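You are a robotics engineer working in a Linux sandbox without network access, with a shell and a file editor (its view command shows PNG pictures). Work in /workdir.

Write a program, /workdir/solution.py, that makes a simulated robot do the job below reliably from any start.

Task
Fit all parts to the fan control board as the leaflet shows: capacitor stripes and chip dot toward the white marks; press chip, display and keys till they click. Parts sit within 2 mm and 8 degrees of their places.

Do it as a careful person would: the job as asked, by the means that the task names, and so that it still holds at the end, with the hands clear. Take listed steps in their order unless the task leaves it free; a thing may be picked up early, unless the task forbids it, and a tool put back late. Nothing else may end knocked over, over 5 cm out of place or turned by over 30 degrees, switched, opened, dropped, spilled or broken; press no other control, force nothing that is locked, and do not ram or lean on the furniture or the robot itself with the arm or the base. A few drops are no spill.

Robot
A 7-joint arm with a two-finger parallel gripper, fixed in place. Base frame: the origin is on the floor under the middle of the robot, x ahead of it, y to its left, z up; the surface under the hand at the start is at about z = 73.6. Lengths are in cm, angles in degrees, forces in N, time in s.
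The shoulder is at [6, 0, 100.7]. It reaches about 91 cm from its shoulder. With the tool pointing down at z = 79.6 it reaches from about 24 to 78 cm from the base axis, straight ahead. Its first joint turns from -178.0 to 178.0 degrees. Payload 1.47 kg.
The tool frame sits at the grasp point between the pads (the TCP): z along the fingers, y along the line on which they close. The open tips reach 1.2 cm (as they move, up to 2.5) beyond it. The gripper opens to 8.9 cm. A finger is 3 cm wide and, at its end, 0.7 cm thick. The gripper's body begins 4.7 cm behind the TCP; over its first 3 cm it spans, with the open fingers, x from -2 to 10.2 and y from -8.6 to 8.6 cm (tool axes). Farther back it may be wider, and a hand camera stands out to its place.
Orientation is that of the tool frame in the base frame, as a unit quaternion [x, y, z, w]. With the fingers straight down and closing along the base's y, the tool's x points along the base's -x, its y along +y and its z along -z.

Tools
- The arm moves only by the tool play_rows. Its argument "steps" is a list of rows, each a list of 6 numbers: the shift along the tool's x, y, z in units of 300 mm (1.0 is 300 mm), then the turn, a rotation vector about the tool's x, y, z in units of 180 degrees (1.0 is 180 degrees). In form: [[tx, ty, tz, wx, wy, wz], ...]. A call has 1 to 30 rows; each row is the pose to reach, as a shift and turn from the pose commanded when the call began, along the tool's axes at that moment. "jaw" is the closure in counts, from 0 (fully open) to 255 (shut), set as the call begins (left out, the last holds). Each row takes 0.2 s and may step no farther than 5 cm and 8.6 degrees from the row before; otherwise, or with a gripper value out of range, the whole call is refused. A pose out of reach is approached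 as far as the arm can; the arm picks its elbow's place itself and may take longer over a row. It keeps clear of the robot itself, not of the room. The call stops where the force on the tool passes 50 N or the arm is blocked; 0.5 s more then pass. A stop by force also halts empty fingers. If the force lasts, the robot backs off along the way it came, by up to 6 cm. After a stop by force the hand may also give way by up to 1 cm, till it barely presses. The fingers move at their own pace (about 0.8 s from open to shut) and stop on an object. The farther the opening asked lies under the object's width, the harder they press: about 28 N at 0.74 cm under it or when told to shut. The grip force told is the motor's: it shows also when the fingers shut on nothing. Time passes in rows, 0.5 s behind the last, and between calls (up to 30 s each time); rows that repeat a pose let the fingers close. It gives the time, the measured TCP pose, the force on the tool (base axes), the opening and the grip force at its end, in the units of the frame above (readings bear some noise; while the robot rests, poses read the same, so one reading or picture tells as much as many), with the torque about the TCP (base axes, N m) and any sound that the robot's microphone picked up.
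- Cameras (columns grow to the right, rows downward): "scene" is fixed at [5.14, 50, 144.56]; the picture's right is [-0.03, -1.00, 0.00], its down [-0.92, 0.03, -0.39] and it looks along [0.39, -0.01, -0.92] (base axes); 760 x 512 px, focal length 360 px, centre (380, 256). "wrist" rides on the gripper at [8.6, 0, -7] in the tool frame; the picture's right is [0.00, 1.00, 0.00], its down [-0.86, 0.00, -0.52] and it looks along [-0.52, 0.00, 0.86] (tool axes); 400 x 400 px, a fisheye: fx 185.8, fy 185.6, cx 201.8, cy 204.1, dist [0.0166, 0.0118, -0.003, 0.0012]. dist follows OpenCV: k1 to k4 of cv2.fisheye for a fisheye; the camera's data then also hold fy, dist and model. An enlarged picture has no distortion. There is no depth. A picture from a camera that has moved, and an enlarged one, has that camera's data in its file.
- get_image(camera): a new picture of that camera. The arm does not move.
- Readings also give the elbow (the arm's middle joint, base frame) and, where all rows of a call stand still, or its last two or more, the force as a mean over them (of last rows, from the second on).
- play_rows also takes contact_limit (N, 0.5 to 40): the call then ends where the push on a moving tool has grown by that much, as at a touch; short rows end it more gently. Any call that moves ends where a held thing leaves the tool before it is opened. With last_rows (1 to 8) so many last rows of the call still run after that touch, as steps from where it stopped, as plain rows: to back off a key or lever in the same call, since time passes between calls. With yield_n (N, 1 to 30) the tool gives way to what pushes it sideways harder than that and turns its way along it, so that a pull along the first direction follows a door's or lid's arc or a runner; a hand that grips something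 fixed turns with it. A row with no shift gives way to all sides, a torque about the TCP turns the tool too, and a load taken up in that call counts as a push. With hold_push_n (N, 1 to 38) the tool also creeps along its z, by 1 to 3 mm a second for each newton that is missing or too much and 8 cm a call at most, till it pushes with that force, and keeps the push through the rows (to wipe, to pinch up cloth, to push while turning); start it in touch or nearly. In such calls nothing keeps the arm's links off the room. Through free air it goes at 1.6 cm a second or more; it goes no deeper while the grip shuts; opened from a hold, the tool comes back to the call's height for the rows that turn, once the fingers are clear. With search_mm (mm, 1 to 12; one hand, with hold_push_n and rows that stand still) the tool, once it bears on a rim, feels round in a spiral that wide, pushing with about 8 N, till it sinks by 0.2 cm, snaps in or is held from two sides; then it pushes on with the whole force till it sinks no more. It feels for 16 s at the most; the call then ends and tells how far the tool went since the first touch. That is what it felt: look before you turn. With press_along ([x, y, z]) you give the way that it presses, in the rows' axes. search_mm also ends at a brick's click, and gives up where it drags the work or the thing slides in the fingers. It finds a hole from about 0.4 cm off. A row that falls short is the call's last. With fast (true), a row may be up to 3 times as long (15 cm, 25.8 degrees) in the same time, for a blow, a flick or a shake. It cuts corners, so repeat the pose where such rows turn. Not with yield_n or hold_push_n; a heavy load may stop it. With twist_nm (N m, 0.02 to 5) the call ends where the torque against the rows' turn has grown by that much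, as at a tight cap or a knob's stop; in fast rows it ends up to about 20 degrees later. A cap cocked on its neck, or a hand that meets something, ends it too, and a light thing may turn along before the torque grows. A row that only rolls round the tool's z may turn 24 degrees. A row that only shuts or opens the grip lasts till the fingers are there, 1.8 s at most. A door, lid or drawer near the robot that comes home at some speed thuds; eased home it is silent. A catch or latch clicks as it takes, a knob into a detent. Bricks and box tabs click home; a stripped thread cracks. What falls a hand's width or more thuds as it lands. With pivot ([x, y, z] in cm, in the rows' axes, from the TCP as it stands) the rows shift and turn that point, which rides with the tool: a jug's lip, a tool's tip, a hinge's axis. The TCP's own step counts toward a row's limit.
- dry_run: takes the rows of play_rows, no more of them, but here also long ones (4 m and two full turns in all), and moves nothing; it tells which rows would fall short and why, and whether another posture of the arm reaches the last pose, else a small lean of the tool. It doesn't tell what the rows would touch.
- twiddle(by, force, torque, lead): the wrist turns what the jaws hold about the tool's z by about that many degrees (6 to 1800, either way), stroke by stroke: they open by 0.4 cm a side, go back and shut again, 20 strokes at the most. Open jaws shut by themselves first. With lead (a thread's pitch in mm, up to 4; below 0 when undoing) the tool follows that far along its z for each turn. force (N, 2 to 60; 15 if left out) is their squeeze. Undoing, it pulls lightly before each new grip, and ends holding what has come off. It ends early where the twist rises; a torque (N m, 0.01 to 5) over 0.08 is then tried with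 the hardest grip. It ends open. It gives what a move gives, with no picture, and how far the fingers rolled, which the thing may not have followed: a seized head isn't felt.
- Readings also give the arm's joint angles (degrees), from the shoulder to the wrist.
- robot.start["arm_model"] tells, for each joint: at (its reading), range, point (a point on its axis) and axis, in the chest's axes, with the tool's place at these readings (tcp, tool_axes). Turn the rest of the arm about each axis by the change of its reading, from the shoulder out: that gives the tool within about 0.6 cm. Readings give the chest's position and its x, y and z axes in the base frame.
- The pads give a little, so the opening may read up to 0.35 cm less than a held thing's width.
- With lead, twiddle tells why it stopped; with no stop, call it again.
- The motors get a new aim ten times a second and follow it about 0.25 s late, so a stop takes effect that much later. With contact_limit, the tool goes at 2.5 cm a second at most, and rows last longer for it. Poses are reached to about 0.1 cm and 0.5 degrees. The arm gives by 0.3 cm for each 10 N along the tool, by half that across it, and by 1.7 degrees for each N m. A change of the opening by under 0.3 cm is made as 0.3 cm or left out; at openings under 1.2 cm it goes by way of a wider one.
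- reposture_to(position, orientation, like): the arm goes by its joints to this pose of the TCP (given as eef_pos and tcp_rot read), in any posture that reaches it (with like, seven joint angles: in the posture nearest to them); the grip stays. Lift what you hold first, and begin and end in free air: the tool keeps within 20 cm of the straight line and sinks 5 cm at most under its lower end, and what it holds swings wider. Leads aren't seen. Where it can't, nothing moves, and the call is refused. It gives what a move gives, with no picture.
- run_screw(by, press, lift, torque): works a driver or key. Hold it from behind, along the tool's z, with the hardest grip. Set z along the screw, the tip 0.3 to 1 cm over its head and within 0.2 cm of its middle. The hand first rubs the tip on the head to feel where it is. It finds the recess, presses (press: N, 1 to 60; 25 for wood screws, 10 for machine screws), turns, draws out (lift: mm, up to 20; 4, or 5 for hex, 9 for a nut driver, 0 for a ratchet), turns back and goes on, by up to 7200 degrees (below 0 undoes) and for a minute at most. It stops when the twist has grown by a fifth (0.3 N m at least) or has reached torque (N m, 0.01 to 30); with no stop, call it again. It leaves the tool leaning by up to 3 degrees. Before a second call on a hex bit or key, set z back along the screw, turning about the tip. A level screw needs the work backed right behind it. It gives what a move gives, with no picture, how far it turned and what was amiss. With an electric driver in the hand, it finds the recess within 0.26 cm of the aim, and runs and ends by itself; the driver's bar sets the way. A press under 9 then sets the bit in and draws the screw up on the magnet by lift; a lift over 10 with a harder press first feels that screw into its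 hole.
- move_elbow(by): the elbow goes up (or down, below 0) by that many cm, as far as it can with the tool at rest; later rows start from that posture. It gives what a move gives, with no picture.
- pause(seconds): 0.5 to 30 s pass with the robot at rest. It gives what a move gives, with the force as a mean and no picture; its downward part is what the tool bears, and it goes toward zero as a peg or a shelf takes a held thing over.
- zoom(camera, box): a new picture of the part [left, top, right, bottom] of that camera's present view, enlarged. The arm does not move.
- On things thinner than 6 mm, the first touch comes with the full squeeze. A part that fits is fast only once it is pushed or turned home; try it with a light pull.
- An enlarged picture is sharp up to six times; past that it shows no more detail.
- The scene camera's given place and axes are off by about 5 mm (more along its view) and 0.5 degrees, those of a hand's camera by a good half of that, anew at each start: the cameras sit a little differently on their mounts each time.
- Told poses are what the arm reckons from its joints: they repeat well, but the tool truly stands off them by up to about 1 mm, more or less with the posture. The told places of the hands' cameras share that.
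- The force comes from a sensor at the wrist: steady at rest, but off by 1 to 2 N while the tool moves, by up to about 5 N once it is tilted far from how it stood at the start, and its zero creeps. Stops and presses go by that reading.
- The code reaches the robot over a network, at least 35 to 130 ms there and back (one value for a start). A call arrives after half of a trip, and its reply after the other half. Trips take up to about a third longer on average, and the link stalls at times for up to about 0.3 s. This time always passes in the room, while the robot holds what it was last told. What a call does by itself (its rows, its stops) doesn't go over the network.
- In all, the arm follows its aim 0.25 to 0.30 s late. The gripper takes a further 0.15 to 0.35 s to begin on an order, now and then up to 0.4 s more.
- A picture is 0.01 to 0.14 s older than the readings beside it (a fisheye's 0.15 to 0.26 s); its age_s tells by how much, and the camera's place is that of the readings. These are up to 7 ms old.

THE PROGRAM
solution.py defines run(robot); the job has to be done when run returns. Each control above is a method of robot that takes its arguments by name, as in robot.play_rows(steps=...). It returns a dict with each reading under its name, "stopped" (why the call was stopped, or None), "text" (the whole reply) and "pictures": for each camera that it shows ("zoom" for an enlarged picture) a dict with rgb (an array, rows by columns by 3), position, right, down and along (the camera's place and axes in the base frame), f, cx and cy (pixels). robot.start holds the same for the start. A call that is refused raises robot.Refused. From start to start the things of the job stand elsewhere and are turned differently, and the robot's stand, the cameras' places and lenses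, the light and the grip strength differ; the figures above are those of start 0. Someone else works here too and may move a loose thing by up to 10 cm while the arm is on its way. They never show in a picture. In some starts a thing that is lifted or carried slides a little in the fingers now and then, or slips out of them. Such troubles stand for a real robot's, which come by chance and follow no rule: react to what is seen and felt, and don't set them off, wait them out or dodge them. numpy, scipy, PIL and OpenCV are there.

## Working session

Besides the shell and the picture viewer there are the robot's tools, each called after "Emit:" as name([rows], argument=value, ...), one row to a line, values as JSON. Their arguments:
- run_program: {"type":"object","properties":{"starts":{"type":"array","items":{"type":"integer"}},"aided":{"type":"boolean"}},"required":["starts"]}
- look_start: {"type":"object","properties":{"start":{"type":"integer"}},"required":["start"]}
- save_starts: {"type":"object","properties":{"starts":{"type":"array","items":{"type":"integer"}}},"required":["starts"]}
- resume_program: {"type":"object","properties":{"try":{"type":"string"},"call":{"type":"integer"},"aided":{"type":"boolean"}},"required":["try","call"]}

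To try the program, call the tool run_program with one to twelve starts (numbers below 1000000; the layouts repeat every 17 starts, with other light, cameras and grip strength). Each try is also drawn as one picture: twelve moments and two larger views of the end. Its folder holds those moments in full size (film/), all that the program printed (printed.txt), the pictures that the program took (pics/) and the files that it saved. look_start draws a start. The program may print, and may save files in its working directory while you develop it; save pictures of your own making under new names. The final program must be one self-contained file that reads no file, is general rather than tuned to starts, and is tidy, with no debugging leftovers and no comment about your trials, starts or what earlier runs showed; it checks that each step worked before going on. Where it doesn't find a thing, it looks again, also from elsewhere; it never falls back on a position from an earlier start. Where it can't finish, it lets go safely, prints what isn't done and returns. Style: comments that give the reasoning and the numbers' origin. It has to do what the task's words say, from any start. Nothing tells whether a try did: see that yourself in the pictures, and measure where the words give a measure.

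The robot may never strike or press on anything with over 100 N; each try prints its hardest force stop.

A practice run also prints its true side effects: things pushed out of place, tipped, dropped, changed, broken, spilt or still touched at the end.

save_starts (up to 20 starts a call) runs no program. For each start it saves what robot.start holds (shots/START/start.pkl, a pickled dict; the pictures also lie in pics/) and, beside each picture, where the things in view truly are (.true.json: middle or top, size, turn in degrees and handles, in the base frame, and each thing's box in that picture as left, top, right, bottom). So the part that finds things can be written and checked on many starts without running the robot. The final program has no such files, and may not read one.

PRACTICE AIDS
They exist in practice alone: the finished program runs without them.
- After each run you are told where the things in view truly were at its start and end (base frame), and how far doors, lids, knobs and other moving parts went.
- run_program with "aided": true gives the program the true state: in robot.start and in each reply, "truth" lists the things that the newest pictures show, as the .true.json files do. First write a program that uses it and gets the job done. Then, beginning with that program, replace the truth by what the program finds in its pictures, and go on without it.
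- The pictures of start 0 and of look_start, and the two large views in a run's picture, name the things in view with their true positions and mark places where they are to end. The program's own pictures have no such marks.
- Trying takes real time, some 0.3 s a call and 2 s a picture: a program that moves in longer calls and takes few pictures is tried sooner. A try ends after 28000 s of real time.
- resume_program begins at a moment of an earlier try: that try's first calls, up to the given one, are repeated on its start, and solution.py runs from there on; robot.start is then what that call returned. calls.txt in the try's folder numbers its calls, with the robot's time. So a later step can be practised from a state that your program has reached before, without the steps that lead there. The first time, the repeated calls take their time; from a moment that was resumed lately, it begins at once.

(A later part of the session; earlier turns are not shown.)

```bash
cd /workdir && cat src/64_patches.py src/70_world.py src/80_lookout.py
```

```text
# ---------------------------------------------------------------------------
# Finding what lies about: patches that differ from the ground in every view of them
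# ---------------------------------------------------------------------------

CELL = 0.2
# Differences in tone that count as one unit of contrast. Brightness counts least: shadows.
CONTRAST = np.float32([0.45, 0.11, 0.18])


def disc(diameter):
    n = max(1, round(diameter)) | 1
    return cv2.getStructuringElement(cv2.MORPH_ELLIPSE, (n, n))


def ground_labels(view, world, screens):
    """For every second pixel: 1 for the table, 2 for foam, 3 for the board, 0 for all else."""
    n = len(view.rgb) // 2
    ways = 200 * view.rays(grid(range(n), range(n))[:, ::-1] * 2 + 0.5)
    share = np.minimum(screens.entries(view.eye, view.eye + ways).min(0), 1)
    heights = (view.eye[2] + share * ways[:, 2] - world.table[2, 3]).reshape(n, n)
    labels = np.zeros((n, n), np.uint8)
    for label, height in enumerate((0, PAD.height, BOARD_HEIGHT), 1):
        level = (np.abs(heights - height) < 0.01) & view.open[::2, ::2]
        labels[cv2.erode(level.astype(np.uint8), disc(3)) > 0] = label
    return labels


def contrast_image(view, labels):
    """How much each pixel differs from the median of its ground within some 4 cm."""
    small = cv2.resize(view.rgb, labels.shape, interpolation=cv2.INTER_AREA)
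    # Black and white in equal shares drop out of a median.
    filler = (np.indices(labels.shape).sum(0) % 2 * 255)[..., None]
    ground = np.full_like(small, np.nan)
    for label in np.unique(labels[labels > 0]):
        mine = labels == label
        mixed = np.where(mine[..., None], np.clip(small, 0, 255), filler).astype(np.uint8)
        ground[mine] = cv2.medianBlur(mixed, 51)[mine]
    ground = cv2.resize(ground, view.rgb.shape[:2], interpolation=cv2.INTER_NEAREST)
    return norm((tones(blur(view.rgb, 0.8)) - tones(ground)) / CONTRAST, axis=2)


def plan_samples(views, images, points):
    """What each image shows at the points; not a number where it shows nothing."""
    return np.array([cv2.remap(image, np.clip(view.project(points), -9, 999).astype(np.float32),
                               None, cv2.INTER_NEAREST, borderValue=np.nan)
                     for view, image in zip(views, images)])


def table_plan(world, cell):
    half = TABLE.half - 1.0
    xs, ys = spaced(half[0], cell), spaced(half[1], cell)
    return apply(world.table, grid(xs, ys, [0])).reshape(len(xs), len(ys), 3)


def find_clutter(views, world):
    """Drums over big things that are bluer than wood, such as a cloth, taken to be heaps."""
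    screens = Bodies(world.furniture(clutter=False) + world.seated())
    plan, images = table_plan(world, 0.5), []
    for view in views:
        table = np.kron(ground_labels(view, world, screens) == 1, np.ones((2, 2), bool))
        blue = tones(blur(view.rgb, 1.5)) @ np.float32([-0.15, -1, 1])
        blue = blue > (np.median(blue[table]) if table.any() else 0) + 0.35
        blue = ndimage.binary_fill_holes(ndimage.binary_closing(blue & table, disc(5)))
        images.append(np.where(table, blue, np.nan))
    mask = np.fmin.reduce(plan_samples(views, images, plan + 0.5 * UP)) > 0
    mask = ndimage.binary_fill_holes(ndimage.binary_closing(mask, disc(5)))
    mask = ndimage.binary_propagation(ndimage.binary_erosion(mask, disc(13)),
                                      mask=ndimage.binary_opening(mask, disc(5)))
    depth = 0.5 * ndimage.distance_transform_edt(mask)
    drums, cells = [], apply(inv(world.table), plan)
    for inset, height in ((0.0, 2.5), (1.5, 5.5), (3.5, 8.5)):
        bare = depth > inset + 0.6
        while bare.any():
            # The biggest drum inside the heap that covers the deepest bare cell.
            gaps = norm(cells - cells.reshape(-1, 3)[(depth * bare).argmax()], axis=2)
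            k = (depth * (gaps < depth - inset - 0.3)).argmax()
            centre, radius = cells.reshape(-1, 3)[k], depth.flat[k] - inset
            drums.append(drum(2 * radius + 1, 0, height, None, *centre[:2]))
            bare &= norm(cells - centre, axis=2) > radius + 0.5
    return drums


def find_patches(views, world, on_board):
    """The patches on the table. The board's own marks and glare are among them if asked."""
    screens, plan = Bodies(world.furniture() + world.seated()), table_plan(world, CELL)
    plan[..., 2] = world.floor(plan).reshape(plan.shape[:2])
    labels = [ground_labels(view, world, screens) % (4 if on_board else 3) for view in views]
    images = [contrast_image(*both) for both in zip(views, labels)]
    # Every part fills its plan at this height, also one that stands on its pins.
    samples = plan_samples(views, images, plan + 0.55 * UP)
    contrast = np.nan_to_num(np.fmin.reduce(samples))
    # Closing bridges print and fins; opening drops slits, grain and rims.
    contrast = cv2.morphologyEx(contrast, cv2.MORPH_CLOSE, disc(3))
    contrast = cv2.morphologyEx(contrast, cv2.MORPH_OPEN, np.ones((3, 3)))
    labels, count = ndimage.label(
        contrast > np.maximum(0.9, 0.3 * cv2.dilate(contrast, disc(1.6 / CELL))))
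    patches, heaps = [], Bodies([(world.table, world.clutter)])
    for label in range(1, count + 1):
        mine = labels == label
        if 0.6 < mine.sum() * CELL ** 2 < 30:
            # Slivers are mostly rims of the furniture: every part is over 1 cm across.
            girth = min(1.0, ndimage.distance_transform_edt(mine).max() * CELL / 0.6)
            hem = heaps.distance(plan[mine] + UP).mean() < 1.5
            patches.append(Patch(plan[mine], np.nanmean(samples[:, mine]) * girth ** 2 / (1 + 3 * hem)))
    return patches


# ---------------------------------------------------------------------------
# What is known of the table
# ---------------------------------------------------------------------------

class Thing:
    """A loose part. score: how well the pictures bore it out."""

    def __init__(self, score, shape, X):
        self.score, self.shape, self.pose = score, shape, X

    @property
    def roll_known(self):
        """Only their pins tell how the buzzer and the choke are turned."""
        return self.shape not in (BUZZER, CHOKE) or self.pose[2, 2] < 0.95

    @property
    def centre(self):
        return apply(self.pose, self.shape.middle)


class Patch:
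    """Ground on which something may lie.

    cells: points over it. strength: its contrast. axis: where the part's top likely points.
    """

    def __init__(self, cells, strength=0.0, axis=UP):
        self.cells, self.strength, self.axis = cells, strength, axis
        self.centre = cells.mean(0) + 0.8 * UP
        self.radius = norm((cells - self.centre)[:, :2], axis=1).max() + 0.2

    def apart_from(self, things):
        """What the things leave unexplained, if a part could lie there: no patch or one."""
        bodies = Bodies([(thing.pose, thing.shape.hull) for thing in things])
        cells = self.cells[bodies.distance(self.cells + 0.55 * UP) > 0.6]
        return [Patch(cells, self.strength, self.axis)] if len(cells) * CELL ** 2 > 0.6 else []


class World:
    def __init__(self, pads, board, leaflet, table):
        self.pads, self.board, self.leaflet, self.table = pads, board, leaflet, table
        self.bench = bench_frame(pads)
        self.clutter = []  # drums on the table over whatever else lies there
        self.patches = []  # not yet looked at closely, likeliest first
        self.things = []
        self.fitted = {}   # for a seat's place: its part's shape and pose in the board's frame

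    def set_height(self, height):
        for X, above in (*((X, 0) for X in (self.table, self.bench, *self.pads)),
                         (self.board, BOARD_HEIGHT), (self.leaflet, LEAFLET_STANCE[2, 3])):
            X[2, 3] = height + above

    def grounds(self):
        """What parts may lie on."""
        return [(self.table, TABLE.hull), (self.board, BOARD.hull), *((X, PAD.hull) for X in self.pads)]

    def furniture(self, clutter=True):
        return self.grounds() + [STAND, (self.leaflet, LEAFLET.hull),
                                 (self.leaflet @ inv(LEAFLET_STANCE), LEAFLET_STAND),
                                 (self.table, WALLS + self.clutter * clutter)]

    def seated(self, but=None, berth=0.0):
        return [(self.board @ X, [solid._replace(half=solid.half + berth) for solid in shape.hull])
                for shape, X in self.fitted.values() if X is not but]

    def loose(self):
        return [(thing.pose, thing.shape.hull) for thing in self.things]

    def bodies(self, but=None, berth=0.0):
        """All that is in the way. but: a seat whose part is left out. berth: added to fitted parts."""
        return Bodies(self.furniture() + self.seated(but, berth) + self.loose())

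    def obstacles(self):
        """The bodies, and the tallest part on each patch."""
        unknown = [(pose(p.centre), [drum(2 * min(p.radius, 2), -0.8, 2.2)]) for p in self.patches]
        return Bodies(self.furniture() + self.seated() + self.loose() + unknown)

    def foam_under(self, thing):
        """The pad that a part's pins may be sunk in, if any."""
        X = thing.pose
        pad = min(self.pads, key=lambda pad: norm((pad - X)[:3, 3]))
        sunk = thing.shape.pins and X[2, 2] > 0.8 and abs((X - pad)[2, 3] - FOAM_HEIGHT) < 0.65
        return pad if sunk else None

    def on_board(self, thing):
        return thing.centre[2] > self.board[2, 3]

    def open_seats(self):
        return [(shape, place) for shape, place in SEATS if place not in self.fitted]

    def needed(self):
        return Counter(shape for shape, _ in self.open_seats())

    def missing(self):
        """How many parts are neither fitted nor found for sure."""
        found = Counter(thing.shape for thing in self.things if thing.score > SURE)
        return sum((self.needed() - found).values())

    def patch_around(self, point, radius, **traits):
        cells = point + grid(spaced(radius, CELL), spaced(radius, CELL), [0])
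        cells = cells[norm(cells - point, axis=1) < radius]
        return Patch(np.c_[cells[:, :2], self.floor(cells)], **traits)

    def floor(self, points):
        """Heights of the ground under the points."""
        points = np.reshape(points, (-1, 3))
        heights = np.full(len(points), self.table[2, 3])
        for X, solids in self.grounds()[1:]:
            top = solids[0]
            over = (np.abs(apply(inv(X), points)[:, :2]) < top.half[:2]).all(1)
            heights[over] = X[2, 3] + top.centre[2] + top.half[2]
        return heights


# ---------------------------------------------------------------------------
# Looking around
# ---------------------------------------------------------------------------

TABLE_HEIGHT = 73.6  # as the robot's description gives it; good to about 1 cm
BARE_SPOT = (1.3, 3.6, 0)  # the transformer's place, the last on the board to be filled
HALVES = (-6, 0, 0), (6, 0, 0)  # of the board


class Lookout:
    """Moves the camera about and keeps the world up to date."""

    def __init__(self, arm, eyes):
        self.arm, self.eyes = arm, eyes
        self.world = None
        self.lost_at = None  # where a part that has gone missing was last
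        self.unseen = 0      # how many parts a search of the table has failed to find

    def expect_at(self, point, also=(), axis=UP):
        """A part that is no longer known is first looked for here."""
        self.lost_at = point
        self.world.patches = [self.world.patch_around(point, 2.8, axis=axis), *also]

    def go(self, tool):
        self.arm.travel(tool, self.world.obstacles() if self.world else Bodies([STAND]))

    def visit(self, tool):
        """Goes to a viewpoint, if there is one and a way to it; tells whether it got there."""
        try:
            if tool is not None:
                self.go(tool)
            return tool is not None
        except NoWay:
            return False

    def station(self, eye, point, **choices):
        return self.visit(self.eyes.vantage(eye, point, self.world.bodies(), **choices))

    def wide_views(self, azimuths):
        """From 34 cm over the table and close to the robot, the hand is clear of everything."""
        here = azimuth_of(self.arm.tool[:3, 3])
        return [self.eyes.zoom([50, 0, 350, 300])
                for azimuth in sorted(azimuths, reverse=bool(here > np.mean(azimuths)))
                if any(self.visit(pose([*(SHOULDER + reach * ring(azimuth))[:2], TABLE_HEIGHT + 34],
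                                       leaning(azimuth, 33))) for reach in (38, 43))]

    def look_around(self, search):
        """Runs a search on wide views; if it fails, on more of them."""
        views = self.wide_views([-15, 30, 75])
        try:
            return search(views)
        except Trouble:
            return search(views + self.wide_views([-45, 10, 50, 100]))

    def discover(self):
        self.world = World(*self.look_around(lambda views: find_furniture(views, TABLE_HEIGHT)))
        self.world.set_height(self.world.board[2, 3] - BOARD_HEIGHT)

    def rediscover(self):
        """Finds again what someone may have moved. What isn't seen now is taken to have stayed."""
        world = self.world

        def search(views):
            world.pads = [find_pad(views, X) for X in world.pads]
            world.leaflet = find_leaflet(views, world.bench)

        with suppress(Trouble):
            self.look_around(search)
        world.set_height(world.table[2, 3])
        self.locate_board()

    def board_views(self):
        return [self.eyes.look(apply(self.world.board, half), 6.0) for half in HALVES]

    def sight_holes(self, views):
        """Aligns the board to the holes that the views of its halves show; gives these sightings."""
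        world = self.world
        found = [find_holes(view, apply(world.board, half), 8.0) for view, half in zip(views, HALVES)]
        yaws = np.add.outer([0] if world.fitted else [0, 180], np.arange(-3, 3.1, 0.5)).ravel()
        board, count = align_holes(world.board, np.vstack(found), 2.0, yaws)
        if count < 4:
            return []
        world.board = settle_board(board, np.vstack(found))
        matches = [match_holes(board, holes, 0.24) for holes in found]
        return [(view, view.project(holes[near]), HOLES[which])
                for view, holes, (near, which) in zip(views, found, matches)]

    def locate_board(self):
        """Finds the board from above, also if it was moved; gives the sightings of its holes.

        Once these are nearly all filled, its edges have to do.
        """
        world = self.world
        for x in (0, 0, -6, 6):
            if self.station(apply(world.board, [x, 0, 22]), world.board[:3, 3]):
                views = self.board_views()
                sightings = self.sight_holes(views)
                if sightings:
                    return sightings
                board, support = trace_board(world.board, views, Bodies(world.seated()))
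                if world.fitted and support > 0.69:  # it scores 0.8, and 0.6 if slid along an edge
                    world.board = board
                    return []
            if self.station(apply(world.board, [x, 0, 36]), world.board[:3, 3]):
                views = [self.eyes.look(world.board[:3, 3], 28)]
                board = find_board(views, raised(world.board, -BOARD_HEIGHT))
                world.board = same_way(board, world.board)
                world.set_height(world.table[2, 3])
        raise Trouble("the board cannot be made out")

    def track_board(self, spot, held=(), reach=0.7):
        """Corrects the board's pose by the open holes that are in sight near a spot on it.

        Tells whether it still stands about where it stood.
        """
        world, arm = self.world, self.arm
        camera = arm.tool @ MOUNT
        holes = apply(world.board, HOLES)
        screens = Bodies([(world.board, BOARD.hull), *world.seated(), *held,
                          (arm.tool, sum(hand_solids(arm.width)[:2], []))])
        ways = holes - camera[:3, 3]
        holes = holes[~screens.hide(camera[:3, 3], holes + 0.25 * UP, 0.2)
                      & (angle_between(ways, camera[:3, 2]) < 48) & (angle_between(ways, -UP) < 62)]
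        target = apply(world.board, [*spot[:2], 0])
        if len(holes) > 1:
            nearest = holes[norm(holes - target, axis=1).argmin()]
            holes = holes[norm(holes - nearest, axis=1) < 6]
            centre = (holes.min(0) + holes.max(0)) / 2
            half = norm(holes - centre, axis=1).max() + 1.2
            found = find_holes(self.eyes.look(centre, half), centre, half + 1)
            board, count = align_holes(world.board, found, reach, (0, -1.5, 1.5, -3, 3))
            if count >= max(2, 0.3 * len(holes), 0.7 * len(found)):
                world.board = settle_board(board, found)
                return True
        return False

    def feel_height(self):
        """Sets all heights by touching the bare board with the shut fingers."""
        arm, spot = self.arm, apply(self.world.board, BARE_SPOT)
        self.go(pose(spot + UP * (tip_reach(0) + 3), leaning(azimuth_of(spot))))
        if not self.track_board(BARE_SPOT, reach=1.3):
            raise Trouble("the board is not where it was seen")
        arm.set_width(0)
        arm.shift(-1.8 * UP)
        touched, height = arm.touch(-2.7 * UP), arm.tip[2]
        arm.shift(5 * UP)
        arm.set_width(FULL_WIDTH)
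        if not touched:
            raise Trouble("the fingers did not meet the board")
        self.world.set_height(height - BOARD_HEIGHT)

    def calibrate(self):
        """Finds the board exactly, the camera's mounting error and its colour cast."""
        world, sightings = self.world, []
        first = self.locate_board()
        world.board = resect_board(first, world.board)
        world.set_height(world.board[2, 3] - BOARD_HEIGHT)
        self.feel_height()
        # Turning the hand parts the camera's offset from the board's; two heights give its tilt.
        for twist, x, height in ((-150, 3, 18), (-75, -4, 27), (0, 4, 18), (75, 4, 27), (150, -3, 18)):
            if self.station(apply(world.board, [x, 0, height]), world.board[:3, 3], twists=[twist]):
                sightings += self.sight_holes(self.board_views())
        if len(sightings) < 6:
            raise Trouble("too few views of the board's holes")
        error, world.board = adjust_camera(sightings, world.board)
        self.eyes.error = self.eyes.error @ error
        whites = []
        for view, _, _ in sightings:
            view.set_camera(view.camera @ error)
            marks = apply(world.board, WHITE_MARKS)
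            whites.append(sample(view.rgb, view.project(marks)[None])[0][view.shows(marks)])
        whites = np.vstack(whites)
        # The darkest marks are those least likely to be burnt out.
        white = np.median(whites[whites.sum(1) <= np.percentile(whites.sum(1), 30)], 0)
        self.eyes.gains *= white.mean() / white

    def scan(self, y):
        """Views of the table at about 10 pixels per cm, from a row of stations over it."""
        bench, views = self.world.bench, []
        for x in np.arange(-40, 41, 20) * (1 if apply(inv(bench), self.arm.tip)[0] < 0 else -1):
            for back in (0, 8, 16):
                if self.station(apply(bench, [x, y - back, 38]), apply(bench, [x, y + 22, 0])):
                    views += [self.eyes.zoom([u, v, u + 105, v + 105])
                              for u, v in product((52, 148, 244), (50, 146))]
                    break
        return views

    def survey(self, rows=(0,)):
        """Maps what lies about. Known parts that don't show in it are looked at again."""
        world = self.world
        ahead = azimuth_of(world.board[:3, 3])
        world.clutter = find_clutter(self.wide_views([ahead - 30, ahead + 5, ahead + 40]), world)
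        views = [view for y in rows for view in self.scan(y)]
        slack = [1, 1, 0.01, 0.01, 0.01, 3]
        world.pads = [refine(PAD, X, views, slack, reach=0.4) for X in world.pads]
        world.leaflet = refine(LEAFLET, world.leaflet, views, slack, reach=0.6)
        world.set_height(world.table[2, 3])
        patches = find_patches(views, world, on_board=self.lost_at is not None)
        for thing in list(world.things):
            if all(norm((patch.cells - thing.centre)[:, :2], axis=1).min() > 0.5 for patch in patches):
                world.things.remove(thing)
                patches.append(world.patch_around(thing.centre, 1.0, strength=1.5))
        centre, spread = (world.board[:3, 3], 50) if self.lost_at is None else (self.lost_at, 20)
        world.patches = sorted(
            (rest for patch in patches for rest in patch.apart_from(world.things)),
            key=lambda p: -p.strength / (1 + (norm((p.centre - centre)[:2]) / spread) ** 4))[:45]

    def close_views(self, patch, others=(), turned=0):
        """Views of a patch from above and from two sides, and of other patches on the way."""
        point, bodies = patch.centre, self.world.bodies()
        probes = point + ring(np.arange(0, 360, 60)) * 0.6 * patch.radius
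        ways = [UP] + [UP * np.cos(np.radians(tilt)) + side * np.sin(np.radians(tilt))
                       for tilt in (20, 30, 42)
                       for side in ring(azimuth_of(point) + turned + np.arange(0, 360, 30))]
        hidden = [bodies.hide(point + 21 * way, probes, -0.1).mean() for way in ways]
        views, used = {p: [] for p in (patch, *others)}, []

        def merit(k):
            apart = min([angle_between(ways[k], way) for way in used], default=0)
            spread = sum(angle_between(ways[k], way) for way in used)
            return apart + 0.3 * spread - 0.3 * angle_between(ways[k], UP) - 80 * hidden[k]

        for _ in range(3):
            for k, distance in product(sorted(range(len(ways)), key=merit, reverse=True), (21, 28)):
                tool = self.eyes.vantage(point + distance * ways[k], point, bodies)
                if self.visit(tool):
                    used.append(ways[k])
                    for p in views:
                        if self.eyes.frames(tool, p.centre):
                            views[p].append(self.eyes.look(p.centre, p.radius + 1.3))
                    break
        return views

    def inspect(self, patch, others=()):
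        """Looks closely at a patch, and at others near it, and notes the parts found there."""
        world = self.world
        shapes = list(world.needed())
        for place, views in self.close_views(patch, others).items():
            if place is not patch and len(views) < 3:
                continue
            world.patches = [p for p in world.patches if p is not place]
            floors = [(height, height > world.table[2, 3] + 1)
                      for height in np.unique(place.cells[:, 2].round(3))]
            rests = place.apart_from(world.things) if views else []
            while rests:
                rest = rests.pop()
                match = identify(views, rest.cells, floors, world.bodies(), shapes, rest.axis)
                doubtful = match.score < SURE or not match.way_is_clear
                if doubtful and match.score > 0.8 * LIKELY and len(views) < 4:
                    views += self.close_views(rest, turned=75)[rest]
                    match = identify(views, rest.cells, floors, world.bodies(), shapes, rest.axis)
                if match.score > LIKELY:
                    world.things.append(Thing(*match[:3]))
                    rests = rest.apart_from(world.things) if rest.strength else []

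    def review(self):
        """Looks over the fitted parts. Those that don't stand right, even on a closer look,
        count as loose again."""
        world, views = self.world, []
        self.locate_board()
        for x in (-7, 7):
            if self.station(apply(world.board, [x, 0, 24]), apply(world.board, [x / 2, 0, 0])):
                views += [self.eyes.look(apply(world.board, [spot, 0, 1]), 6.5)
                          for spot in (x, -x / 4)]
        for place, (shape, seat) in list(world.fitted.items()):
            X, others = world.board @ seat, world.bodies(but=seat)
            patch = world.patch_around(X[:3, 3], 1.0)
            if not (stands_right(shape, X, views, others)
                    or stands_right(shape, X, self.close_views(patch)[patch], others)):
                del world.fitted[place]
                self.expect_at(X[:3, 3], world.patches)

    def find(self, shape):
        """A loose part of a shape. All others are identified too, as they may be in the way."""
        world = self.world
        for rows in ((), (0,), (-15, 0, 18)):
            if rows:
                self.rediscover()
                self.survey(rows)
            while world.patches and world.missing():
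                likely = world.patches[:world.missing() + 2]
                patch = min(likely[:world.missing()], key=lambda p: norm(p.centre - self.arm.tip))
                world.patches.remove(patch)
                self.inspect(patch, [p for p in likely if 0 < norm(p.centre - patch.centre) < 6])
            things = sorted((thing for thing in world.things if thing.shape is shape),
                            key=lambda thing: -thing.score)[:world.needed()[shape]]
            if things and (rows or world.missing() <= self.unseen):
                world.patches, self.unseen = [], world.missing()
                # One on the board goes first, then a lying one, as it needs more room to go in.
                return min(things, key=lambda thing: (
                    not world.on_board(thing), thing.score < SURE, thing.pose[2, 2] > 0.9))
        raise Setback("it is nowhere in sight")
```

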